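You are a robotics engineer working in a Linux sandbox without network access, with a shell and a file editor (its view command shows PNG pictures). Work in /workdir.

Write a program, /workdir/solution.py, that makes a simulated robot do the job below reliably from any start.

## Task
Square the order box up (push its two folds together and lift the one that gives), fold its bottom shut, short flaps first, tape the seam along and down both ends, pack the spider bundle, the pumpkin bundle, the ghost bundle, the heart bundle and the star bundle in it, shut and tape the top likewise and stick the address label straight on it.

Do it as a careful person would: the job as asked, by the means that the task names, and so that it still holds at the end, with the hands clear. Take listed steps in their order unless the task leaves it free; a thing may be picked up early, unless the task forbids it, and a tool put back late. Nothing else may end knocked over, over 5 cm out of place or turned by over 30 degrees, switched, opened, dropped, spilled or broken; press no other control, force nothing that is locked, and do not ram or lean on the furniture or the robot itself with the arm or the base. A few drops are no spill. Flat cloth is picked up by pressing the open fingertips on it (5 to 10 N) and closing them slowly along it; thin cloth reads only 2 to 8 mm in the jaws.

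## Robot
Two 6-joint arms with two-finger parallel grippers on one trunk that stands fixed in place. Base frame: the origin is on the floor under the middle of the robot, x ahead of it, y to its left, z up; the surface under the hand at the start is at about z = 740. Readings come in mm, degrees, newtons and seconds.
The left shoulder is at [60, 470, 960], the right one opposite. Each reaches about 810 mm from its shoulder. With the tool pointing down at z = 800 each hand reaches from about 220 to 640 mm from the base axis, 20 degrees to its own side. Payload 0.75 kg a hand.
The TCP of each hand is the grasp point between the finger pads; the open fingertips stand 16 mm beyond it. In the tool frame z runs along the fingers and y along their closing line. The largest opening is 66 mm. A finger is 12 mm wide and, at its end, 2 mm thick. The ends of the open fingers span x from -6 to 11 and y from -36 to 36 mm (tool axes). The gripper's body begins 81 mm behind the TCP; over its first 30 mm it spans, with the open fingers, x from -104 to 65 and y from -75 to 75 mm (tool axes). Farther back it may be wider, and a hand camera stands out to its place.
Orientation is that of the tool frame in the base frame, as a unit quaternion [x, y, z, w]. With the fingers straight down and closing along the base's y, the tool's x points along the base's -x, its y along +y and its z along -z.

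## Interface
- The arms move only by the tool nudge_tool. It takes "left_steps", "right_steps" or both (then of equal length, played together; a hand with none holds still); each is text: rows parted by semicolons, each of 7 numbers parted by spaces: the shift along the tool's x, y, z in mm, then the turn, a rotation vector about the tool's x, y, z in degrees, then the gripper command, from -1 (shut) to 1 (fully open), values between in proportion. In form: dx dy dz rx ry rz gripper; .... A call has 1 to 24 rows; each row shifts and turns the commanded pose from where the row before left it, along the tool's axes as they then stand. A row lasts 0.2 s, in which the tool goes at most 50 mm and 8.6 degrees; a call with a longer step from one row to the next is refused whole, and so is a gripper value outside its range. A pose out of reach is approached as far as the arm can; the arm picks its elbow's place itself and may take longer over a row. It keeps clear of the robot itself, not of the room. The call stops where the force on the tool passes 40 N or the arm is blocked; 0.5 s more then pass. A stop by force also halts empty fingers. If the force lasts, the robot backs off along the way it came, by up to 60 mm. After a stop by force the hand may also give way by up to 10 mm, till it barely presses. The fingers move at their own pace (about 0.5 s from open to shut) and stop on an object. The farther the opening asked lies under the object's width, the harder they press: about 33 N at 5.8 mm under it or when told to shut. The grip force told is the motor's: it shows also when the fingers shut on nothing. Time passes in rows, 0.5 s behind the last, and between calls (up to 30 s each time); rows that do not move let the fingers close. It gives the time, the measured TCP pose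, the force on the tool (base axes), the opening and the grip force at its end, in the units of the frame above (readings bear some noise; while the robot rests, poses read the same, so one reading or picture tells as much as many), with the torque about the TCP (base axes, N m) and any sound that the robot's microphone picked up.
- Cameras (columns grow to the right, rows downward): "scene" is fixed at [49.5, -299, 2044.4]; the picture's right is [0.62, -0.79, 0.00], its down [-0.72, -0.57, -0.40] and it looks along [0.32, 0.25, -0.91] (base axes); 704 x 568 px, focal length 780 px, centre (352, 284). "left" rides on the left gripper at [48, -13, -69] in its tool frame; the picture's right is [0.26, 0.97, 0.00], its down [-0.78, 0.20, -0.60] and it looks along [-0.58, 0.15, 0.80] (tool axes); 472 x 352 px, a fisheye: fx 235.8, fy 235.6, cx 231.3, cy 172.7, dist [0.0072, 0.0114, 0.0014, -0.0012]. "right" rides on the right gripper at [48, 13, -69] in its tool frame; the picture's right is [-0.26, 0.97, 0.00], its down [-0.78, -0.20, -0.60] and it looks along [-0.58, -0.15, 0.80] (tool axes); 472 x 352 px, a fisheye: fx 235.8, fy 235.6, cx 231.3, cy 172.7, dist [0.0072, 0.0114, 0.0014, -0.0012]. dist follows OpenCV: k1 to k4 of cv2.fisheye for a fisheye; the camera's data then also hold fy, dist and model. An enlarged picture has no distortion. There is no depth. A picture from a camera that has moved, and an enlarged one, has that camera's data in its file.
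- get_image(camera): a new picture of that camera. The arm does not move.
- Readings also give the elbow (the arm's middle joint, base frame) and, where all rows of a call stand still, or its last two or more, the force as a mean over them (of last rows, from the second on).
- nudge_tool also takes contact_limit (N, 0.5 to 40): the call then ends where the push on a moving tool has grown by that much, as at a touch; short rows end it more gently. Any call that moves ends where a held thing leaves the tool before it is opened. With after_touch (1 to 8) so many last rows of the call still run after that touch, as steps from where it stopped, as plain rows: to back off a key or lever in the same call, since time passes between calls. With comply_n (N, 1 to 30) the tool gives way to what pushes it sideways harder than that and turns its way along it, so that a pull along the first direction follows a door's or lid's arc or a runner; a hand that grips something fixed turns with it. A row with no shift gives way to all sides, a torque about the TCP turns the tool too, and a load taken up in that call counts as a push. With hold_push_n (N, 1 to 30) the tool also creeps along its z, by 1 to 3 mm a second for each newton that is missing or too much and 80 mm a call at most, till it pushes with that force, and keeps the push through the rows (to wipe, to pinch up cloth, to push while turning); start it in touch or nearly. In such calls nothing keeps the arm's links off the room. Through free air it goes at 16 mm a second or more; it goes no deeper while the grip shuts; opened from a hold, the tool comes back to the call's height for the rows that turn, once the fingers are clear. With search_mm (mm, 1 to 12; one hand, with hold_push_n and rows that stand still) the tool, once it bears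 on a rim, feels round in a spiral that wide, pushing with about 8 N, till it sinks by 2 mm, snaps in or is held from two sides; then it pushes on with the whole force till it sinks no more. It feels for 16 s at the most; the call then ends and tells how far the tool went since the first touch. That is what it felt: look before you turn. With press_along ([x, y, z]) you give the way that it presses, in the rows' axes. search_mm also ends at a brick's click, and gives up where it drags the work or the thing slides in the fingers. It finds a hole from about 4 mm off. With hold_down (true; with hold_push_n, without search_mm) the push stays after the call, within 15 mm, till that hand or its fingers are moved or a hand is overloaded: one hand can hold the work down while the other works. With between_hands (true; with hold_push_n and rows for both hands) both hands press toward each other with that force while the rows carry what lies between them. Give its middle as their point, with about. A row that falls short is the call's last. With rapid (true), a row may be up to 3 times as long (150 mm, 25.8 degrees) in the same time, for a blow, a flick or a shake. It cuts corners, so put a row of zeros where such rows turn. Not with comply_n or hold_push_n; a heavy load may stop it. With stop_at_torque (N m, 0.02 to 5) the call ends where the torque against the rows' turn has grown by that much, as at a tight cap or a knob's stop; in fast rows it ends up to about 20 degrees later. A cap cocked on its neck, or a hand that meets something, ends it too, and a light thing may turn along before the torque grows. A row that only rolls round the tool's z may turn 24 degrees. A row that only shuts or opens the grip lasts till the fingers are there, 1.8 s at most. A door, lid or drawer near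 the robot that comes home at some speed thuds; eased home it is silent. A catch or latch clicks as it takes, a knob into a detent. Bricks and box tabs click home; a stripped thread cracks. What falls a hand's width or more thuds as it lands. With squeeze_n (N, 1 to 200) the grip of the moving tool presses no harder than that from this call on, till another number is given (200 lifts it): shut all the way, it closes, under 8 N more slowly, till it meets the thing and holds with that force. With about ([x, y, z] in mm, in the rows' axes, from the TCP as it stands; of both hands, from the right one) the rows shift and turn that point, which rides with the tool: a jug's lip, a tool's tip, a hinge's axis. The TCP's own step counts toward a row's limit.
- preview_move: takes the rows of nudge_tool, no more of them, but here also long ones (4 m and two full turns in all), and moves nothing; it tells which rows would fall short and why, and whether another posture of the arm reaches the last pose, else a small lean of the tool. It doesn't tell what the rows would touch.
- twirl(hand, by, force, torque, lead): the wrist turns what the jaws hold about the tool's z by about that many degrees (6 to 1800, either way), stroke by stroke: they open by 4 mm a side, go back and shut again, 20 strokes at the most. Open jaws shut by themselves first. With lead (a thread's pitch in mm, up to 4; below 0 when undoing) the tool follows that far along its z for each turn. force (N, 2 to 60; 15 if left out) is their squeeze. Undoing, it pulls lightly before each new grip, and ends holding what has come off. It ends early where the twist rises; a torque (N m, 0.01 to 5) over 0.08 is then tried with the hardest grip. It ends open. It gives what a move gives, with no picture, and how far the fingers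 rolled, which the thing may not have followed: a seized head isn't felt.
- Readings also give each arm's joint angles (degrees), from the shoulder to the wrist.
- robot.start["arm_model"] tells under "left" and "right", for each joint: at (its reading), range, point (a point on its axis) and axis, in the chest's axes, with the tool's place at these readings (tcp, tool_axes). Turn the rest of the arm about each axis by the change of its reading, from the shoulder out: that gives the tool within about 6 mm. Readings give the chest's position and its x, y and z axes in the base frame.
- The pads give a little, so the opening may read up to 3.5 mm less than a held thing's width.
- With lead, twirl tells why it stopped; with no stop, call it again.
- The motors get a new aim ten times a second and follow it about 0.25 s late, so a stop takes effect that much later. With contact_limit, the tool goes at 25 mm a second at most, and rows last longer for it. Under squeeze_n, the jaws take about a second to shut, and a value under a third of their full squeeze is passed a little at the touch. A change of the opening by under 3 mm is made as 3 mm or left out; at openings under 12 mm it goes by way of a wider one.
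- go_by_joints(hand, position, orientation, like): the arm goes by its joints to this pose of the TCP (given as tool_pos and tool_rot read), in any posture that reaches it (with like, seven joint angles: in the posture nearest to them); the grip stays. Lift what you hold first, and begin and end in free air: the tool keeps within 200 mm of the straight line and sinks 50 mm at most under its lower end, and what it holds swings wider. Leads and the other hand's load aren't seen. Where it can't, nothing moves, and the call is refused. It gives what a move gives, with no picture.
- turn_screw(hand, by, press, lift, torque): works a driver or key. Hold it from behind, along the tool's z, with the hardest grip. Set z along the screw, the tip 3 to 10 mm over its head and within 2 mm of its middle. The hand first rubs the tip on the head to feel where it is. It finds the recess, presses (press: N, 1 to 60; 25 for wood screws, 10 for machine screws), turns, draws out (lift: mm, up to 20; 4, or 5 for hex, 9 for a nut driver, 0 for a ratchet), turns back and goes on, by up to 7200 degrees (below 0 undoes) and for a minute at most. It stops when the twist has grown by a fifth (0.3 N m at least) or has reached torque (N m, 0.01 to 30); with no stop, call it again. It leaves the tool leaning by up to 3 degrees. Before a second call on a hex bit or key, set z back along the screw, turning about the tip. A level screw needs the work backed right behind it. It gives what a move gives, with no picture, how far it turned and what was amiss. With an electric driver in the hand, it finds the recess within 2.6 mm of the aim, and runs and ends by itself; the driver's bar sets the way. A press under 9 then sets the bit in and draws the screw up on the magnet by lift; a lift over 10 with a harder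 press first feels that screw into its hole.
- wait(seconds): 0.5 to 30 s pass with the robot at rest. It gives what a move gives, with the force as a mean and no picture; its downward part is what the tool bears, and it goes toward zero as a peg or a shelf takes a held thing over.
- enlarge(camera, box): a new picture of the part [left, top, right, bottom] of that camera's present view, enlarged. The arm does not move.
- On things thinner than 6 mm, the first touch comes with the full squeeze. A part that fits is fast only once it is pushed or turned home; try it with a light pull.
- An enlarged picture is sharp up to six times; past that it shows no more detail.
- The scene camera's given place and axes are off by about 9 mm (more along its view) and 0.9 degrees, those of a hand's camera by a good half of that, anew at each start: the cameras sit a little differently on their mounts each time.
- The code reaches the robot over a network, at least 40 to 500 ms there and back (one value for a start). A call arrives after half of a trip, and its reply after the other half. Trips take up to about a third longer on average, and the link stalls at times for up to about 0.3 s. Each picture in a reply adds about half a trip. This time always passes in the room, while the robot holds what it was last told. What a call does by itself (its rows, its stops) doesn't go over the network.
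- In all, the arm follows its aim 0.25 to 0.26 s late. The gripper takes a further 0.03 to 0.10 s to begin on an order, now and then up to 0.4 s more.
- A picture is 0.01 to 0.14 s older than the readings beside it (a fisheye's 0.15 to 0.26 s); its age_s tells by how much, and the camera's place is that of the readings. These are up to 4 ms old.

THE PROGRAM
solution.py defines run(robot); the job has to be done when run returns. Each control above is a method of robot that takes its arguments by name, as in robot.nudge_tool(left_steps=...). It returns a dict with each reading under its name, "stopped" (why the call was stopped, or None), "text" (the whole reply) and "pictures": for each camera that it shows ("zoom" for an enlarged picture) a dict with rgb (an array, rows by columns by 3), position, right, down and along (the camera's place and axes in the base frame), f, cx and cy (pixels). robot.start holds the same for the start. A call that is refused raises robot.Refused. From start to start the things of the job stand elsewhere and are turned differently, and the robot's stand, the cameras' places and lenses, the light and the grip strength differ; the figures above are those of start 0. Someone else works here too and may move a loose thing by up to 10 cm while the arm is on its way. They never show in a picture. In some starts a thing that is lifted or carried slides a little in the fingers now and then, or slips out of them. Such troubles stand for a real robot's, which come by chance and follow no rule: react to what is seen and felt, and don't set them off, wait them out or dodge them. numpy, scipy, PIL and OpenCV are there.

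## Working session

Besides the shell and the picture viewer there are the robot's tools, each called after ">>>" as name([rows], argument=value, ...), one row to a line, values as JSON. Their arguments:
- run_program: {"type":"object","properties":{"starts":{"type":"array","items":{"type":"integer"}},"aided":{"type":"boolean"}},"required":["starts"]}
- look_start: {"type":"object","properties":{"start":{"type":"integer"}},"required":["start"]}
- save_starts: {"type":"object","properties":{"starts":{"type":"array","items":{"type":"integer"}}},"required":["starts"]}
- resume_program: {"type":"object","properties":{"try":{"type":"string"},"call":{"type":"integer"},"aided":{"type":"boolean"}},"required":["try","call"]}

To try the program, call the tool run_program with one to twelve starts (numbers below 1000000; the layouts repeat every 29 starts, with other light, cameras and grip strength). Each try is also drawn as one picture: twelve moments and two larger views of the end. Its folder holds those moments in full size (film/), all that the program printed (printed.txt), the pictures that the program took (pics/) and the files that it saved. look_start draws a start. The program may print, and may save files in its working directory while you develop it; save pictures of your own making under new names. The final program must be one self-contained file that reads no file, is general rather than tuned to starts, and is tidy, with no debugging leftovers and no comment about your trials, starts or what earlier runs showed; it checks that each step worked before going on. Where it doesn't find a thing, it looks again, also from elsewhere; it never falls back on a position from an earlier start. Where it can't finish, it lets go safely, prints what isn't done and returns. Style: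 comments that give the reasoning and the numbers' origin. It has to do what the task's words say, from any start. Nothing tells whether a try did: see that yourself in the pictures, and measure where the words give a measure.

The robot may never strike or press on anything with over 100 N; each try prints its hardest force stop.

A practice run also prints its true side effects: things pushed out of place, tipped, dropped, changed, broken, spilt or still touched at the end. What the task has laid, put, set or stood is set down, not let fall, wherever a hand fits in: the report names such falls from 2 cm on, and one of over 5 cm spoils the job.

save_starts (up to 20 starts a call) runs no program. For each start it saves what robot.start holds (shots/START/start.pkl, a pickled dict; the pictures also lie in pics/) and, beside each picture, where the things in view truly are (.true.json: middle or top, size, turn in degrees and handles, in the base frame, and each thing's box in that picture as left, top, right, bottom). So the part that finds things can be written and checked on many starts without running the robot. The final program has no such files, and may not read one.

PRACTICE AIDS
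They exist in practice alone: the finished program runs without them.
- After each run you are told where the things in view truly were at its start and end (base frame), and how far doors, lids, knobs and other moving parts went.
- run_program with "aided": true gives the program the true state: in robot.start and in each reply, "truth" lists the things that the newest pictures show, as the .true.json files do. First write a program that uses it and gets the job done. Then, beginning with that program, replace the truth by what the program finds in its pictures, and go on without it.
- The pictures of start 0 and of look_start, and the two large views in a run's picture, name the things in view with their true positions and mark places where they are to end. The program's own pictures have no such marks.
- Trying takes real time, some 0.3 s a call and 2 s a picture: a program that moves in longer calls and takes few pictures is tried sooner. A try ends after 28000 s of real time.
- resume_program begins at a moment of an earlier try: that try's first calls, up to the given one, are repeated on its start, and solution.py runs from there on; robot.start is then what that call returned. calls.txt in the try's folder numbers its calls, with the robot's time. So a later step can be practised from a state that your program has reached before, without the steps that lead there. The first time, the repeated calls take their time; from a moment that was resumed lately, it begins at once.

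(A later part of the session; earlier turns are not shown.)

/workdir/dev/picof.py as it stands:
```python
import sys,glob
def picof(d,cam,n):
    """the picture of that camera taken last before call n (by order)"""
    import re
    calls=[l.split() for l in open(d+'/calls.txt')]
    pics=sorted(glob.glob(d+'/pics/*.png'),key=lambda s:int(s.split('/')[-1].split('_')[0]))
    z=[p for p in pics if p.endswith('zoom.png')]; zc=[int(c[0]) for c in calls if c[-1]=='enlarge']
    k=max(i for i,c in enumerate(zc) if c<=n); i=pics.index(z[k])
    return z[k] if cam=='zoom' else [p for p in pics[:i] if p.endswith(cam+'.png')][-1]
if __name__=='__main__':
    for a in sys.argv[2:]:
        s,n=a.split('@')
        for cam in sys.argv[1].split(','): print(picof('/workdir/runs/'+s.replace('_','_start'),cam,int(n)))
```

```bash
cd /workdir; cat src/4_things.py src/6_look.py
```

```text
# ---------------------------------------------------------------- the things on the table

def block(low, high):
    low, high = np.array(low, float), np.array(high, float)
    return (low + high) / 2, np.eye(3), (high - low) / 2


def standing(x, y, size, turns=(0,)):
    """Cuboids on the table, about (x, y) in a thing's own axes. Several turned ones make a drum."""
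    return [(np.array([x, y, TABLE + size[2] / 2]), spin(2, deg), np.array(size) / 2) for deg in turns]


# Sizes as measured in the pictures, each in the thing's own level axes.
FLAT_BOX = Solids.of(standing(HALF_WIDE, 0, (370, 240, 12)))
BOARD = Solids.of(standing(0, 0, (190, 280, 13)))
BUNDLE_ZONE = Solids.of(standing(0, 0, (160, 256, 44)))
# The gun lies on its side, x from the handle to the roller. It is placed by the middle of its handle.
HANDLE = Solids.of([block((-60, -11, TABLE + 14), (60, 11, TABLE + 44))])
HUB = Solids.of(standing(129, 25.5, (72, 30, 57), (0, 45, 90, 135)))
GUN = HANDLE.plus(Solids.of(standing(129, 25.5, (100, 42, 58), (0, 45, 90, 135)) + standing(205, -20, (85, 55, 58))
                            + standing(65, 15, (50, 50, 58))))
GUN_MIDDLE = 29.0       # the height of the handle's middle and of the tape's
# From the handle's middle: the roller, the orange parts (roll, roller and the tape between them), and balls round all.
ROLLER, ROLLER_RADIUS = np.array([235.0, -33.5, 0.0]), 12.0
TAPE = Solids.of([([129.5, 26.5, 0], spin(2, deg), (53, 10.5, 24)) for deg in np.arange(0, 180, 22.5)]
                 + [(ROLLER, spin(2, deg), (11.5, 5, 24)) for deg in (0, 45, 90, 135)] + [([202.7, 2.7, 0], spin(2, -61.7), (47, 0.5, 24))])
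GUN_BALLS = np.array([[-45, 0, 0, 20], [0, 0, 0, 20], [45, 0, 0, 24], [129, 25.5, 0, 61], [190, -10, 0, 45], [225, -25, 0, 38]], float)
# The label lies on its feeder, x along it from the end that overhangs.
LABEL_HEIGHT = TABLE + 75
LABEL = Solids.of([block((-50, -31, LABEL_HEIGHT - 0.4), (50, 31, LABEL_HEIGHT + 0.4))])
HELD_LABEL = Solids.of([block((-14, -31, -0.4), (86, 31, 0.4))])       # from the fingertips that pinch it
FEEDER = Solids.of(standing(33, 0, (118, 120, 75)))

BOARD_TOP, BUNDLE_HEIGHT = TABLE + 13, 31.0


class Bundle(NamedTuple):
    name: str
    closing: float      # the way in which it is narrow enough for the fingers: 0 along its paper band, 90 across
    length: float       # at right angles to that
    flat: float         # how far off its middle, across the band, its sides are parallel or notched
    slot: tuple         # its place in the box: column along the long walls, and far (1) or near (-1) row
    half: tuple         # the right half of its top's outline, as x, y, x, y ...
    only_right: tuple = ()

    @property
    def outline(self):
        half = np.reshape(self.half, (-1, 2))
        return np.vstack([np.reshape(self.half[:-4] + self.only_right + self.half[-4:], (-1, 2)), half[::-1] * [-1, 1]])


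BUNDLES = (
    Bundle('spider', 90, 80, 0, (0, 1), (12, -27, 18, -19, 41, -19, 41, -2, 30, 2, 20, 1, 19, 3, 26, 9, 38, 7, 38, 10, 30, 15,
                                         18, 9, 13, 14, 18, 20, 28, 22, 26, 26, 16, 25, 9, 15)),
    Bundle('pumpkin', 0, 62, -8, (1, 1), (14, -30, 15, -25, 28, -18, 28, -2, 23, 9, 16, 16, 5, 18, 2, 30), (21, 20, 21, 26, 16, 23, 7, 23)),
    Bundle('ghost', 0, 65, -8, (-1, 1), (0, -25, 10, -32, 19, -25, 27, -30, 28, -3, 25, -1, 20, 19, 13, 28, 4, 32)),
    Bundle('heart', 90, 61, 0, (1, -1), (0, -27, 4, -20, 23, -20, 23, -3, 29, 4, 30, 14, 24, 23, 16, 26, 9, 25, 0, 17)),
    Bundle('star', 0, 54, -7, (-1, -1), (0, -20, 18, -27, 17, -19, 21, -18, 21, -2, 29, 7, 10, 12, 0, 27)))

PLATE = block((-300, -900, 0), (172, 900, 838))         # the robot's own
FAR_SIDE = block((650, -200, 0), (1500, 1200, 1010))    # where the instruction cards stand
# On long ways the arms also keep above all that lies on the table, which is under 80 mm high.
ROOM = Solids.of([PLATE, FAR_SIDE, block((172, -1200, 0), (1500, 1200, TABLE + 80))])
# Where the hands' cameras first look for the board, the box, and the gun and the label.
LEFT_PART, MIDDLE_PART, RIGHT_PART = np.array([[440, 190, 770], [450, -100, 750], [470, -420, 780]], float)


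def find_flat_box(views):
    plan = Plan(views, [450, -150, TABLE + 8], (640, 900), 3)
    return plan.best_match(card_like(plan.rgb), FLAT_BOX.footprints(), range(-177, 1, 3))


def find_board(views, box):
    """Other boards look much the same, but only this one is crowded with bright things narrower than 60 mm."""
    plan = Plan(views[:1], [450, 170, BOARD_TOP + BUNDLE_HEIGHT], (420, 700), 3)
    ground = cv2.morphologyEx(np.nan_to_num(plan.rgb[..., 0], nan=255), cv2.MORPH_OPEN, np.ones((20, 20)))
    bright = ramp(np.nan_to_num(plan.rgb[..., 0]) / (ground + 8), 1.3, 1.8)
    crowded = cv2.minMaxLoc(cv2.GaussianBlur(bright, (0, 0), 25, borderType=cv2.BORDER_CONSTANT))[3]
    plan = Plan(views, [*plan.point(*crowded)[:2], BOARD_TOP], (480, 480), 3)
    image = np.where(box.distance(plan.points) < 12, 0, board_like(plan.rgb))
    return plan.best_match(image, BOARD.footprints(), range(-180, 0, 3), within=55)


def find_gun(views):
    plan = Plan(views, [430, -450, TABLE + 48], (560, 640), 3)
    return plan.best_match(red_like(plan.rgb), HANDLE.plus(HUB).footprints(), range(-90, 90, 3))


def find_label(views):
    plan = Plan(views, [600, -330, LABEL_HEIGHT], (400, 560), 2)
    return plan.best_match(paper_like(plan.rgb), LABEL.footprints(), range(-90, 90, 3))


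def brightest(plan, channel, low=0.45, high=0.9):
    """Where a colour channel is the brightest within 20 mm, which holds in sun and shadow alike."""
    value = np.nan_to_num(plan.rgb[..., channel])
    near = np.ones((int(40 / plan.mm),) * 2, np.uint8)
    return ramp(value / (cv2.dilate(cv2.GaussianBlur(value, (0, 0), 2 / plan.mm), near) + 5), low, high)


def bundle_like(plan):
    """On the dark board, the tops are the brightest. The table is as bright as they are; there it is their warm
    colour that tells, and their black sides."""
    if plan.origin[2] > TABLE + BUNDLE_HEIGHT + 8:
        return brightest(plan, 0)
    return brightest(plan, 0, 0.3, 0.7) * (0.3 + 0.7 * ramp(log_ratio(plan.rgb, 0, 2), 0.02, 0.14))


def refine_label(view, near, z):
    """Its place from a rough one; None if it is not there. In blue it stands out from card and tape, too.
    It scores over 0.7, and the empty feeder under 0.35."""
    plan = Plan([view], [*near[:2], z], (190, 190), 0.7)
    place, score = plan.best_match(brightest(plan, 2), LABEL.footprints(), near[2] + np.arange(-15, 15.1, 0.75), rim=4, depth=3)
    log('label', place, '%.2f' % score)
    return place if score > 0.45 else None


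def find_bundles(views, bundles, middle, z, box=None):
    """Rough places and scores of these bundles, if their tops, bright in red, are at height z.
    They are much alike, so the surest match goes first, and its spot is then closed to the others. So is the box."""
    plan = Plan(views, [*middle[:2], z], (520, 680), 1.3)
    image, found, matches = brightest(plan, 0), {}, {}
    if box is not None:
        behind = np.isfinite(box.depth(views[0].eye.p, plan.points[::4, ::4] - views[0].eye.p))
        image[cv2.resize(np.uint8(behind), image.shape[::-1]) > 0] = 0.5
    while len(found) < len(bundles):
        for bundle in set(bundles) - set(found) - set(matches):
            matches[bundle] = plan.best_match(image, [bundle.outline], range(0, 360, 5), rim=4, depth=4)
        best = max(matches, key=lambda bundle: matches[bundle][1])
        found[best], taken = matches[best], matches[best][0][:2]
        log('find', best.name, matches[best])
        image[norm(plan.points[..., :2] - taken) < 30] = 0.5
        matches = {bundle: match for bundle, match in matches.items() if norm(match[0][:2] - taken) > 45}
    return found


def refine_bundle(views, bundle, near, z, least=0.19):
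    """Its place from a rough one; None if it is not there. The white ghost on the bright table scores as little as 0.24."""
    plan = Plan(views, [*near[:2], z], (190, 190), 0.7)
    place, score = plan.best_match(bundle_like(plan), [bundle.outline], near[2] + np.arange(-20, 21, 2), rim=4, depth=4, within=40)
    log('refine', bundle.name, place, '%.2f' % score)
    return place if score > least else None


def find_table_edge(views):
    """The x at which the table begins: the gap before it is darker all along."""
    plan = Plan(views, [240, 0, TABLE], (240, 1000), 3)
    shade = np.log(plan.rgb.mean(-1) + 8)
    steps = np.nan_to_num(np.clip(shade[:, 3:] - shade[:, :-3], -0.3, 0.3)).sum(0)
    return plan.point(np.flatnonzero(steps > 0.6 * steps.max())[-1] + 0.5, 0)[0]


# ---------------------------------------------------------------- keeping track of the things

CAMERAS = (*HANDS, 'scene')


class Looking(Motion):
    """Knows where the things are, and takes the hands round them. Places are (x, y, yaw)."""

    def __init__(self, robot):
        super().__init__(robot, Rig())
        self.box = Box()
        self.table_edge = self.board = self.gun = self.label = None
        self.unpacked = list(BUNDLES)
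        self.bundles = {}           # where they were seen: the place, and the height of the top

    @property
    def place(self):
        return self.rig.x[Rig.PART['box']]

    @place.setter
    def place(self, place):
        self.rig.x[Rig.PART['box']] = place

    @property
    def flat(self):
        return Site.of(self.place, TABLE)

    @property
    def top(self):
        return Site.of(self.place, self.box.middle(self.place)[2] + SHORT_HINGE)

    def things(self):
        return ROOM.plus(self.box.panels(self.place))

    def neighbours(self):
        near, board = Solids.of([PLATE, FAR_SIDE]), BOARD.plus(BUNDLE_ZONE) if self.unpacked else BOARD
        for solids, place in ((board, self.board), (GUN, self.gun), (FEEDER.plus(LABEL), self.label)):
            near = near.plus(at_place(solids, place))
        return near

    def to(self, **poses):
        """Travel there, one hand after the other. If one still stands at the other's goal, it goes first."""
        def in_the_way(hand):
            return self.clearances(hand, self.arm[hand].posture(poses[hand]), Solids.of([PLATE]))[-1] < 10

        for hand in sorted(poses, key=in_the_way):
            self.travel(hand, poses[hand], self.things())

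    def park(self, *hands):
        """Out to the sides, where the arms hide least from the scene camera."""
        for hand in hands:
            gap = OPEN if self.arm[hand].load is None else 0
            self.to(**{hand: Pose(np.array([270, 660 * SIDE[hand], 1000]), frame(-Z, y=Y), gap)})

    def look_from(self, hand, target, distance, **wishes):
        self.to(**{hand: self.vantage(hand, target, distance, self.things(), **wishes)})
        return self.view(hand)

    def glance(self, hand, target, distance, **wishes):
        """The same, with the hand out of the other one's way afterward."""
        view = self.look_from(hand, target, distance, **wishes)
        self.park(hand)
        return view

    def box_views(self, *cameras):
        return [self.view(camera, self.box.middle(self.place)) for camera in cameras]

    def look(self, *cameras, **doubts):
        """Fit the box in pictures from these cameras; tells whether it was found."""
        return fit_box(self.rig, self.box, self.box_views(*cameras), **doubts).good

    def see(self, *cameras, **doubts):
        if not self.look(*cameras, **doubts):
            raise Trouble('the box does not look as it should')

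    def approach(self, poses, *cameras, **doubts):
        """Bring hands near the box and look at it from there, also with these other cameras.
        If it has been moved meanwhile, go after it."""
        for _ in range(3):
            planned, goals = self.place, poses()
            self.to(**goals)
            self.see(*goals, *cameras, 'scene', moved=(6, 2), **doubts)
            if norm(self.place - planned) < 20:
                return
        raise Trouble('the box does not stay where it is')

    def find_box(self, shapes):
        """Look anew from all sides, and take whichever of these shapes of the box fits best."""
        self.park(*HANDS)
        views = [self.view('scene')]
        for hand in (hand for hand in HANDS if self.arm[hand].load is None):
            views.append(self.glance(hand, self.box.middle(self.place), 380))
        for moved in ((60, 15), (220, 45)):
            found = []
            for shape in shapes:
                rig, box = copy.deepcopy((self.rig, self.box))
                vars(box).update(shape)
                for view in views:
                    view.eye = rig.eye(view)
                fit = fit_box(rig, box, views, moved=moved, shear=8, flaps=8)
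                if fit.good:
                    found.append((fit.share - fit.surprise / 500, rig.x, rig.covariance, box))
            if found:
                _, self.rig.x, self.rig.covariance, self.box = max(found, key=lambda item: item[0])
                say('found', self.place, vars(self.box))
                return
        raise Trouble('the box is not to be found')

    def seek(self, name, find, least, hand, target, views=None):
        """What find makes of the views, once its score is at least that. Till then, add views from round the target."""
        if views is None:
            self.park(*HANDS)
            views = [self.view('scene')]
        shifts = [ZERO, 120 * Y, -120 * Y, 90 * X]
        while True:
            found, score = find(views)
            log('seek', name, len(found) if isinstance(found, dict) else found, '%.2f' % score)
            if score >= least:
                return found
            if not shifts:
                raise Trouble(f'the {name} is not to be found')
            with contextlib.suppress(OutOfReach):
                views = [*views, self.glance(hand, target + shifts.pop(0), 400, steep=65)]

    def seek_gun(self, views=None):
        self.gun = self.seek('tape gun', find_gun, 0.4, 'right', RIGHT_PART, views)

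    def seek_label(self, views=None):
        self.label = self.seek('label', find_label, 0.5, 'right', RIGHT_PART, views)

    def survey(self):
        """Find the things. The flat box, seen from very different postures, measures the arms' errors on the way."""
        self.place = *MIDDLE_PART[:2], -90
        self.place = self.seek('flat box', find_flat_box, 0.45, 'right', MIDDLE_PART)
        overview, sides = self.view('scene'), {}
        self.look('scene', shear=0.1, flaps=0.3, tilt=0.2)
        for hand, part in zip(HANDS, (LEFT_PART, RIGHT_PART)):
            views = [self.look_from(hand, self.box.middle(self.place), distance, wish=wish) for wish, distance in (
                ((50, 60, 90), 420), ((-40, 40, -80), 330), ((0, 90, 0), 380), ((-60, 80, 40), 330))]
            sides[hand] = self.look_from(hand, part, 400, steep=65)
            self.rig.see_fingers([*views, sides[hand]])
            for view in views:
                view.eye = self.rig.eye(view)
                fit_box(self.rig, self.box, [view], shear=0.1, flaps=0.3, tilt=0.2)
            if hand == 'left':
                self.park(hand)
        for view in (overview, *sides.values()):
            view.eye = self.rig.eye(view)
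        self.table_edge = find_table_edge([overview])
        self.board = self.seek('picking board', lambda views: find_board(views, self.box.panels(self.place)), 0.25,
                               'left', LEFT_PART, [overview, sides['left']])
        self.seek_gun([overview, sides['right']])
        self.seek_label([overview, sides['right']])

    def tape_at(self, views, spots):
        """For spots (u, z) on the tape's line round the box: by how much they are more orange than the card 45 mm to
        the side, in the view that shows it best. Tape gives 0.4 or more; a spot that no view shows gives NaN."""
        points = np.array([[self.top.at(u, e, z) for u, z in spots] for e in (-12, 12, -45, 45)])
        hues = [log_ratio(view.sample(view.pixels(points)), 0, 2) for view in views]
        lead = np.fmax.reduce([np.fmax(*hue[:2]) - np.fmax(*hue[2:]) for hue in hues])
        log('tape', (10 * lead).round())
        return lead
```

```bash
cd /workdir; for c in 610 613 619; do python3 dev/picof.py left,scene 083_start126@$c; done; sed -n 1,140p src/2_vision.py
```

```text
# ---------------------------------------------------------------- pictures

class View:
    """A picture with its lens. An 'eye' is the camera's Pose, its axes right, down and along."""

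    def __init__(self, camera, picture):
        self.camera = camera
        self.rgb = balanced(cv2.GaussianBlur(picture['rgb'].astype(np.float32), (0, 0), 0.7))
        u, _, v = np.linalg.svd(np.column_stack([picture['right'], picture['down'], picture['along']]))
        self.told = Pose(np.array(picture['position'], float), u @ v)
        self.focal = np.array([picture['f'], picture.get('fy', picture['f'])])
        self.centre = np.array([picture['cx'], picture['cy']])
        self.bulge = [*picture['dist'][::-1], 1] if picture.get('model') == 'fisheye' else None
        self.eye = self.told
        self.joints, self.play = None, 0
        self.free = np.ones(self.rgb.shape[:2], np.float32)

    def pixels(self, points, eye=None):
        eye = eye or self.eye
        d = (points - eye.p) @ eye.R
        if self.bulge is None:
            return self.centre + self.focal * d[..., :2] / np.maximum(d[..., 2:], 1)
        r = norm(d[..., :2])[..., None] + 1e-9
        t = np.minimum(np.arctan2(r, d[..., 2:]), 1.6)
        return self.centre + self.focal * d[..., :2] / r * t * np.polyval(self.bulge, t * t)

    def rays(self, pixels, eye=None):
        a = (pixels - self.centre) / self.focal
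        r = norm(a)[..., None] + 1e-9
        t = np.arctan(r)
        if self.bulge is not None:
            for _ in range(4):
                t = np.minimum(r, 1.6) / np.polyval(self.bulge, t * t)
        return np.concatenate([a / r * np.sin(t), np.cos(t)], axis=-1) @ (eye or self.eye).R.T

    def hide(self, points, grow):
        """Mark the hull of these points as showing the robot."""
        hull = np.zeros(self.free.shape, np.uint8)
        cv2.fillConvexPoly(hull, cv2.convexHull(self.pixels(points, self.told).round().astype(np.int32)), 1)
        self.free[cv2.dilate(hull, np.ones((grow, grow), np.uint8)) > 0] = 0

    def hide_balls(self, middles, radii):
        off = middles - self.eye.p
        for px, size, ahead in zip(self.pixels(middles), radii / norm(off), unit(off) @ self.eye.R[:, 2]):
            if ahead > 0.2:
                cv2.circle(self.free, tuple(px.round().astype(int)), int(self.focal[0] * min(size, 0.8)), 0, -1)

    def sample(self, pixels):
        """Colours at an array of pixels; NaN outside the picture and on the robot."""
        pixels = pixels.astype(np.float32)
        colour, free = (cv2.remap(image, pixels[..., 0], pixels[..., 1], cv2.INTER_LINEAR) for image in (self.rgb, self.free))
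        return np.where(free[..., None] > 0.99, colour, np.nan)


def log_ratio(rgb, a, b):
    """Ratios of channels hardly change with shade; the 8 grey levels calm the noise in the dark."""
    return np.log((rgb[..., a] + 8) / (rgb[..., b] + 8))


def balanced(rgb):
    """Take out colour cast and exposure: what is bright and nearly grey, mostly the table, becomes a grey of 140."""
    some = rgb[::4, ::4].reshape(-1, 3)
    grey = some[(np.abs(log_ratio(some, 0, 2)) < 0.26) & (some.min(1) > 85)]
    if len(grey) < 200:
        return rgb
    brightness = grey.mean(1, keepdims=True)
    return rgb / np.median(grey / brightness, axis=0) * (140 / np.median(brightness))


def ramp(value, low, high):
    return np.clip((value - low) / (high - low), 0, 1)


def card_like(rgb):
    """ln(red/blue) is within 0.15 of zero for the grey table, and 0.5 to 1 for card."""
    return ramp(log_ratio(rgb, 0, 2), 0.05, 0.55)


def red_like(rgb):
    """The gun's red falls off from red to green only; card and orange cloth fall off evenly down to blue."""
    return ramp(log_ratio(rgb, 0, 1) - log_ratio(rgb, 1, 2), 0.2, 0.6)


def tape_like(rgb):
    """ln(green/blue) is about 0.4 for card and over 1 for the orange tape."""
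    return ramp(log_ratio(rgb, 1, 2), 0.4, 0.9)


def paper_like(rgb):
    return ramp(rgb.min(-1), 100, 175)


def board_like(rgb):
    """Darker than the table, or coloured like a bundle."""
    return np.maximum(1 - ramp(rgb.mean(-1), 88, 118), ramp(log_ratio(rgb, 0, 2), 0.1, 0.3))


class Outline(NamedTuple):
    """Points on a model's outline: on which solid, where on it, and their pixels and outward normals."""
    solid: np.ndarray
    spot: np.ndarray
    pixel: np.ndarray
    normal: np.ndarray

    def points(self, solids):
        return solids.middle[self.solid] + (solids.axes[self.solid] @ self.spot[..., None])[..., 0]

    def only(self, keep):
        return Outline(*(column[keep] for column in self))


def outline_of(solids, view, eye, spacing=8):
    """Sample every edge of the solids, and keep what has solid on one side in the picture and none on the other."""
    rows = []
    for k, half in enumerate(solids.half):
        for a in range(3):
            n = int(2 * half[a] / spacing)
            for signs in itertools.product((-1, 1), repeat=2):
                spot = np.roll(np.column_stack([(np.arange(n) * 2 + 1) / max(n, 1) - 1, np.tile(signs, (n, 1))]), a, axis=1)
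                rows.append(np.column_stack([np.full(n, k), np.full(n, a), spot * half]))
    rows = np.vstack(rows)
    solid, axis = rows[:, :2].astype(int).T
    points = Outline(solid, rows[:, 2:], None, None).points(solids)
    pixel = view.pixels(points, eye)
    normal = unit((view.pixels(points + solids.axes[solid, :, axis], eye) - pixel)[:, ::-1] * [1, -1] + 1e-9)
    line = Outline(solid, rows[:, 2:], pixel, normal).only(np.isfinite(view.sample(pixel[None])[0, :, 0]))
    if not len(line.solid):
        return line
    probes = line.pixel[:, None] + np.array([-4, -0.4, 0.4, 4])[:, None] * line.normal[:, None]
    covered = np.isfinite(solids.depth(eye.p, view.rays(probes, eye)))
    inward = (covered == [0, 0, 1, 1]).all(1)
    line.normal[inward] *= -1
    return line.only(inward | (covered == [1, 1, 0, 0]).all(1))


def find_edges(view, line, likeness, reach):
    """Move each outline point along its normal to the nearest step from the thing to something else."""
    s = np.arange(-reach - 3, reach + 3.1, 0.5)
    rgb = view.sample(line.pixel[:, None] + s[:, None] * line.normal[:, None])
    windows = np.lib.stride_tricks.sliding_window_view(rgb, 13, axis=1)Traceback (most recent call last):
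  File "/workdir/dev/picof.py", line 13, in <module>
    for cam in sys.argv[1].split(','): print(picof('/workdir/runs/'+s.replace('_','_start'),cam,int(n)))
                                             ~~~~~^^^^^^^^^^^^^^^^^^^^^^^^^^^^^^^^^^^^^^^^^^^^^^^^^^^^^
  File "/workdir/dev/picof.py", line 5, in picof
    calls=[l.split() for l in open(d+'/calls.txt')]
                              ~~~~^^^^^^^^^^^^^^^^
FileNotFoundError: [Errno 2] No such file or directory: '/workdir/runs/083_startstart126/calls.txt'
Traceback (most recent call last):
  File "/workdir/dev/picof.py", line 13, in <module>
    for cam in sys.argv[1].split(','): print(picof('/workdir/runs/'+s.replace('_','_start'),cam,int(n)))
                                             ~~~~~^^^^^^^^^^^^^^^^^^^^^^^^^^^^^^^^^^^^^^^^^^^^^^^^^^^^^
  File "/workdir/dev/picof.py", line 5, in picof
    calls=[l.split() for l in open(d+'/calls.txt')]
                              ~~~~^^^^^^^^^^^^^^^^
FileNotFoundError: [Errno 2] No such file or directory: '/workdir/runs/083_startstart126/calls.txt'
Traceback (most recent call last):
  File "/workdir/dev/picof.py", line 13, in <module>
    for cam in sys.argv[1].split(','): print(picof('/workdir/runs/'+s.replace('_','_start'),cam,int(n)))
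                                             ~~~~~^^^^^^^^^^^^^^^^^^^^^^^^^^^^^^^^^^^^^^^^^^^^^^^^^^^^^
  File "/workdir/dev/picof.py", line 5, in picof
    calls=[l.split() for l in open(d+'/calls.txt')]
                              ~~~~^^^^^^^^^^^^^^^^
FileNotFoundError: [Errno 2] No such file or directory: '/workdir/runs/083_startstart126/calls.txt'
```

```bash
cd /workdir; cat dev/off.py; cat dev/picof.py; ls runs/083_start126 | head -50; cat dev/hooks.py 2>/dev/null | head -150; ls dev
```

```text
"""offline helpers: load the src modules into this namespace"""
import glob, pickle, sys, time
for f in sorted(glob.glob('/workdir/src/*.py')): exec(compile(open(f).read(), f, 'exec'))
np.set_printoptions(precision=1, suppress=True, linewidth=200)
import json
_G=globals()
class _U(pickle.Unpickler):
    def persistent_load(s,n): return _G[n]
def state(f):
    job=Job.__new__(Job); vars(job).update(_U(open(glob.glob(f)[0],'rb')).load()[0]); return job
def show(plan,gamma=0.7): return (255*np.clip(np.nan_to_num(plan.rgb)/255,0,1)**gamma).astype(np.uint8)
def write(ims,cols,name='v/a.png'):
    h=max(i.shape[0] for i in ims); w=max(i.shape[1] for i in ims); ims=[np.pad(i,((0,h-i.shape[0]),(0,w-i.shape[1]),(0,0))) for i in ims]
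    while len(ims)%cols: ims.append(ims[0]*0)
    cv2.imwrite('/workdir/'+name,np.vstack([np.hstack(ims[i:i+cols]) for i in range(0,len(ims),cols)])[...,::-1])
def shot(st):
    S=pickle.load(open(f'/workdir/shots/{st}/start.pkl','rb')); T={}
    for c in ('scene','left','right'): T.update({t['name']:t for t in json.load(open(f'/workdir/shots/{st}/pics/000_{c}.true.json'))['things']})
    class R:
        start=S
        def get_image(s,camera): return dict(S,text='',pictures={camera:S['pictures'][camera]})
    return Job(R()),T
def log(*a): pass
lean_log=log
import sys,glob
def picof(d,cam,n):
    """the picture of that camera taken last before call n (by order)"""
    import re
    calls=[l.split() for l in open(d+'/calls.txt')]
    pics=sorted(glob.glob(d+'/pics/*.png'),key=lambda s:int(s.split('/')[-1].split('_')[0]))
    z=[p for p in pics if p.endswith('zoom.png')]; zc=[int(c[0]) for c in calls if c[-1]=='enlarge']
    k=max(i for i,c in enumerate(zc) if c<=n); i=pics.index(z[k])
    return z[k] if cam=='zoom' else [p for p in pics[:i] if p.endswith(cam+'.png')][-1]
if __name__=='__main__':
    for a in sys.argv[2:]:
        s,n=a.split('@')
        for cam in sys.argv[1].split(','): print(picof('/workdir/runs/'+s.replace('_','_start'),cam,int(n)))
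calls.txt
film
film.png
fit_007_s.jpg
fit_018_l.jpg
fit_031_r.jpg
fit_038_l.jpg
fit_038_r.jpg
fit_038_s.jpg
fit_044_l.jpg
fit_044_r.jpg
fit_044_s.jpg
fit_049_l.jpg
fit_049_r.jpg
fit_049_s.jpg
fit_066_s.jpg
fit_071_l.jpg
fit_071_s.jpg
fit_078_r.jpg
fit_078_s.jpg
fit_082_r.jpg
fit_082_s.jpg
fit_092_r.jpg
fit_092_s.jpg
fit_099_l.jpg
fit_099_r.jpg
fit_099_s.jpg
fit_108_l.jpg
fit_108_r.jpg
fit_108_s.jpg
fit_114_l.jpg
fit_114_r.jpg
fit_114_s.jpg
fit_124_l.jpg
fit_124_r.jpg
fit_124_s.jpg
fit_131_l.jpg
fit_131_r.jpg
fit_131_s.jpg
fit_158_l.jpg
fit_158_r.jpg
fit_158_s.jpg
fit_161_r.jpg
fit_170_l.jpg
fit_170_s.jpg
fit_173_l.jpg
fit_173_s.jpg
fit_178_l.jpg
fit_178_s.jpg
fit_181_l.jpg


# ================================================================ development hooks
import re, pickle, glob, os, time, io, traceback
np.set_printoptions(precision=1, suppress=True, linewidth=220)
DEV = dict(stop=None, extra=None, overlay=False)
_G = globals()
class _P(pickle.Pickler):
    def persistent_id(s, o): return o.__name__ if isinstance(o, type) and _G.get(o.__name__) is o and o.__module__ == Pose.__module__ else None
class _U(pickle.Unpickler):
    def persistent_load(s, n): return _G[n]
def dump(o, f):
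    with open(f, 'wb') as h: _P(h).dump(o)
def undump(f): return _U(open(f, 'rb')).load()
def log(*a):
    with open('log.txt', 'a') as f: print(Spy.n, *a, file=f)
def say(*a):
    log(*a)
    if re.search('FAILED|resumed', str(a)): print(Spy.n, *a)
class Spy:
    n = 0; truth = {}; last = None
    def __init__(s, robot):
        s.robot, s.start, s.Refused = robot, robot.start, robot.Refused
        s.take(robot.start)
    def take(s, r):
        if r.get('truth'): Spy.truth = {t['name']: t for t in r['truth']}
        Spy.last = r
    def __getattr__(s, name):
        def call(**kw):
            r = getattr(s.robot, name)(**kw); Spy.n += 1; s.take(r)
            for line in r['text'].split('\n'):
                if re.search(r'heard|short|stopped:|blocked|reach', line) and not line.startswith('stops so'): log('  !!', line[:200])
            if r['stopped']: log('  STOP', r['stopped'][:150])
            return r
        return call
def true_box():
    T = Spy.truth; A, B = [], []
    ang = ' '.join('%s=%.0f' % (''.join(w[0] for w in n.split()[2:3 if 'wall' in n else 4]), t['now']) for n, t in sorted(T.items()) if n.startswith('order box') and 'now' in t)
    if 'order box' not in T: return ang
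    t = T['order box']
    return 'front %s yaw %s tilt %s %s' % (np.array(t['centre']), t['yaw'], t['tilt'], ang)
def overlay(view, solids, name):
    im = np.clip(view.rgb, 0, 255).astype(np.uint8); im[view.free < 1, 2] //= 2
    line = outline_of(solids, view, view.eye, 5)
    for p in line.pixel: cv2.circle(im, tuple(p.round().astype(int)), 1, (0, 255, 0), -1)
    cv2.imwrite(name, im[..., ::-1])
_fit_box = fit_box
def fit_box(rig, box, views, *a, **kw):
    f = _fit_box(rig, box, views, *a, **kw); place = rig.x[42:]
    log('  fit', '+'.join(v.camera[0] for v in views), 'ok ' if f.good else 'BAD', f.points, '%.2f s%.0f' % (f.share, f.surprise), place, 'shear %.0f' % box.shear, box.flaps.round(),
        '| wall', box.panels(place).middle[0], '| true', true_box())
    for v in views: overlay(v, box.panels(place), 'fit_%03d_%s.jpg' % (Spy.n, v.camera[0]))
    return f
_play = Motion.play
def play(self, paths, touching):
    try: _play(self, paths, touching)
    finally:
        fr = [f.name for f in traceback.extract_stack() if f.name not in ('go', 'play', 'run', '<module>', 'g', 'travel', 'to')][-2:]
        log('/'.join(fr), ' | '.join('%s %s err %s F %s w %.0f q %s' % (h[0], a.pose.p.round().astype(int), a.pose.p - a.aim.p, a.force.round().astype(int), a.width, a.q.round().astype(int)) for h, a in self.arm.items() if h in paths))
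Motion.play = play
def save(job, k):
    r = job.call('wait', seconds=0.5) if 'left_tool_pos' not in Spy.last else Spy.last
    dump(({n: v for n, v in vars(job).items() if n != 'robot'}, k, Spy.n, r['right_tool_pos']), 'state_%d_%.1f.pkl' % (Spy.n, r['time']))
def run(robot):
    spy, k = Spy(robot), 0
    if DEV.get('state'):
        state, k, _, p = undump(DEV['state']); Spy.n = DEV.get('n', 0)
        job = Job.__new__(Job); vars(job).update(state, robot=spy)
        for arm in job.arm.values(): arm.read(robot.start); arm.restart(arm.row.aim.gap)
        _G['JOB'] = job; _G['STEP'] = k
        try: DEV['only'](job)
        except Exception as e: say('FAILED', repr(e), [(f.name, f.lineno) for f in traceback.extract_tb(e.__traceback__)][-4:])
        return
    if robot.start.get('time', 1) > 0.01:
        fs = [f for f in glob.glob('/workdir/runs/*/state_[0-9]*_*.[0-9].pkl') if abs(float(f.split('_')[-1][:-4]) - robot.start['time']) < 6]
        f = min(sorted(fs, reverse=True), key=lambda f: norm(np.array(undump(f)[3]) - robot.start['right_tool_pos']) + abs(float(f.split('_')[-1][:-4]) - robot.start['time']))
        state, k, Spy.n, p = undump(f)
        print('mismatch', np.array(p) - robot.start['right_tool_pos'], robot.start['time'])
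        job = Job.__new__(Job); vars(job).update(state, robot=spy); say('resumed', f); k = DEV.get('jump', {}).get(k, k); vars(job).pop('views', None)
    else:
        job = Job(spy)
    _G['JOB'] = job; marks = []; log('wall', time.strftime('%H:%M:%S'))
    if DEV.get('first'): DEV['first'](job)
    for k, (name, step) in list(enumerate(job.steps()))[k:]:
        log('=====', k, name); _G['STEP'] = k
        try: step()
        except Exception as e:
            say('FAILED', name, repr(e), [(f.name, f.lineno) for f in traceback.extract_tb(e.__traceback__)][-4:]); break
        save(job, k + 1); marks.append('%d@%d' % (k + 1, Spy.n))
        if k == DEV['stop']: break
    else: marks.append('DONE')
    if DEV['extra']: DEV['extra'](job)
    log('wall', time.strftime('%H:%M:%S'), 'cpu %.0f' % time.process_time()); print(marks[-1] if marks else '')
def peek(camera='scene'):
    """truth only: a scene picture whose truth is logged"""
    if 'truth' in Spy.last:
        JOB.call('get_image', camera=camera); log('  peek', true_box())
def shot(view, solids):
    overlay(view, solids, 'fit_%03d_%s.jpg' % (Spy.n, view.camera[0]))
def true_thing(name):
    t = Spy.truth.get(name)
    return t and (t['centre'], t.get('handles'), t['yaw'], t['tilt'])
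def true_roller(job):
    if 'truth' not in Spy.last: return ''
    JOB.call('get_image', camera='scene'); t = Spy.truth.get('red tape gun'); b = Spy.truth.get('order box')
    if not t or not b: return 'unseen'
    c, h = np.array(t['centre'], float), np.array(t['handles'][0], float)
    arm = job.arm['right']; T = arm.pose.R; d = T.T @ unit(c - h); swing = math.degrees(math.asin(np.clip(d[2] / 0.984, -1, 1))) - HANG
    d0 = spin(1, -swing) @ HANGING.R @ heading(10.3); tw = yaw_of(d) - yaw_of(d0)
    r = h + T @ spin(2, tw) @ spin(1, -swing) @ HANGING.R @ ROLLER
    top = job.top; u = heading(b['yaw']); u = u * np.sign(u @ top.u); e = np.cross(Z, u); m = np.array(b['centre']); m = m + 76.75 * e * np.sign((top.c - m) @ e) + 48 * Z
    _G['SLIP'] = HANGING.R.T @ (T.T @ (h - arm.pose.p) - HANGING.p)
    return 'tw %.1f/%.1f sw %.1f w %.1f true %s boxoff %s' % (tw, job.twist, swing, arm.width, (r - m) @ np.column_stack([u, e, Z]), (m - top.c - 5.25 * Z) @ np.column_stack([u, e, Z]))
def shot_bundle(view, bundle, place, z):
    im = np.clip(view.rgb, 0, 255).astype(np.uint8); im[view.free < 1, 2] //= 2
    P = np.c_[bundle.outline, np.zeros(len(bundle.outline))] @ spin(2, place[2]).T + [*place[:2], z]
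    cv2.polylines(im, [view.pixels(P).round().astype(np.int32)], True, (0, 255, 0), 1)
    cv2.imwrite('fit_%03d_%s.jpg' % (Spy.n, view.camera[0]), im[..., ::-1])
def true_in_box(job, name):
    t, b = Spy.truth.get(name), Spy.truth.get('order box')
    if not t or not b: return 'unseen'
    top = job.top; u = heading(b['yaw']); u = u * np.sign(u @ top.u); e = np.cross(Z, u); m = np.array(b['centre']); m = m + 76.75 * e * np.sign((top.c - m) @ e)
    d = np.array(t['centre']) - m
    return 'u %.0f e %.0f z %s yaw %.0f tilt %s' % (d @ u, d @ e, t['foot_top_z'], t['yaw'] - yaw_of(u), t['tilt'])
def lean_log(hand, deg, pose):
    if deg > 3: log('  lean', hand, deg, pose.p.round())
def shot_all(views, solids):
    for view in views: shot(view, solids)
def _saving(name):
    f = getattr(Job, name)
    def g(self, *a, **k):
        log('--', name); r = f(self, *a, **k); save(self, STEP); log('-- saved', name); return r
    g.__name__ = name; setattr(Job, name, g)
for _n in ('lock_square', 'fold_short_flaps', 'slide_box', 'take_gun', 'carry_open_box'): _saving(_n)
_again = Job.again
def again(self, step, shapes=({},), times=3): return _again(self, step, shapes, min(times, DEV.get('times', 9)))
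Job.again = again
an_ident.py
b1.py
b2.py
b3.py
b4.py
b5.py
b6.py
b7.py
b8.py
base.py
bdata.py
bot0.py
bot1.py
c1.py
c2.py
cal.pkl
cal1.py
cal2.py
dry.py
e1.py
e2.py
e3.py
ed.py
fit0.py
folds.py
g1.py
g2.py
gf.py
gf2.py
gun.py
guns.json
hooks.py
lay.py
left.py
mock.py
mock_more.py
o1.py
o2.py
o3.py
o4.py
o5.py
o6.py
o7.py
o8.py
o9.py
off.py
p1.py
picof.py
q1.py
q10.py
q2.py
q3.py
q4.py
q5.py
q6.py
q7.py
q8.py
q9.py
r1.py
r2.py
r3.py
r4.py
reach.py
rolls.py
s.py
strip.py
sw.py
t1.py
t10.py
t11.py
t2.py
t3.py
t4.py
t5.py
t6.py
t7.py
t8.py
t9.py
tb.py
top.py
truecam.py
vis.py
```

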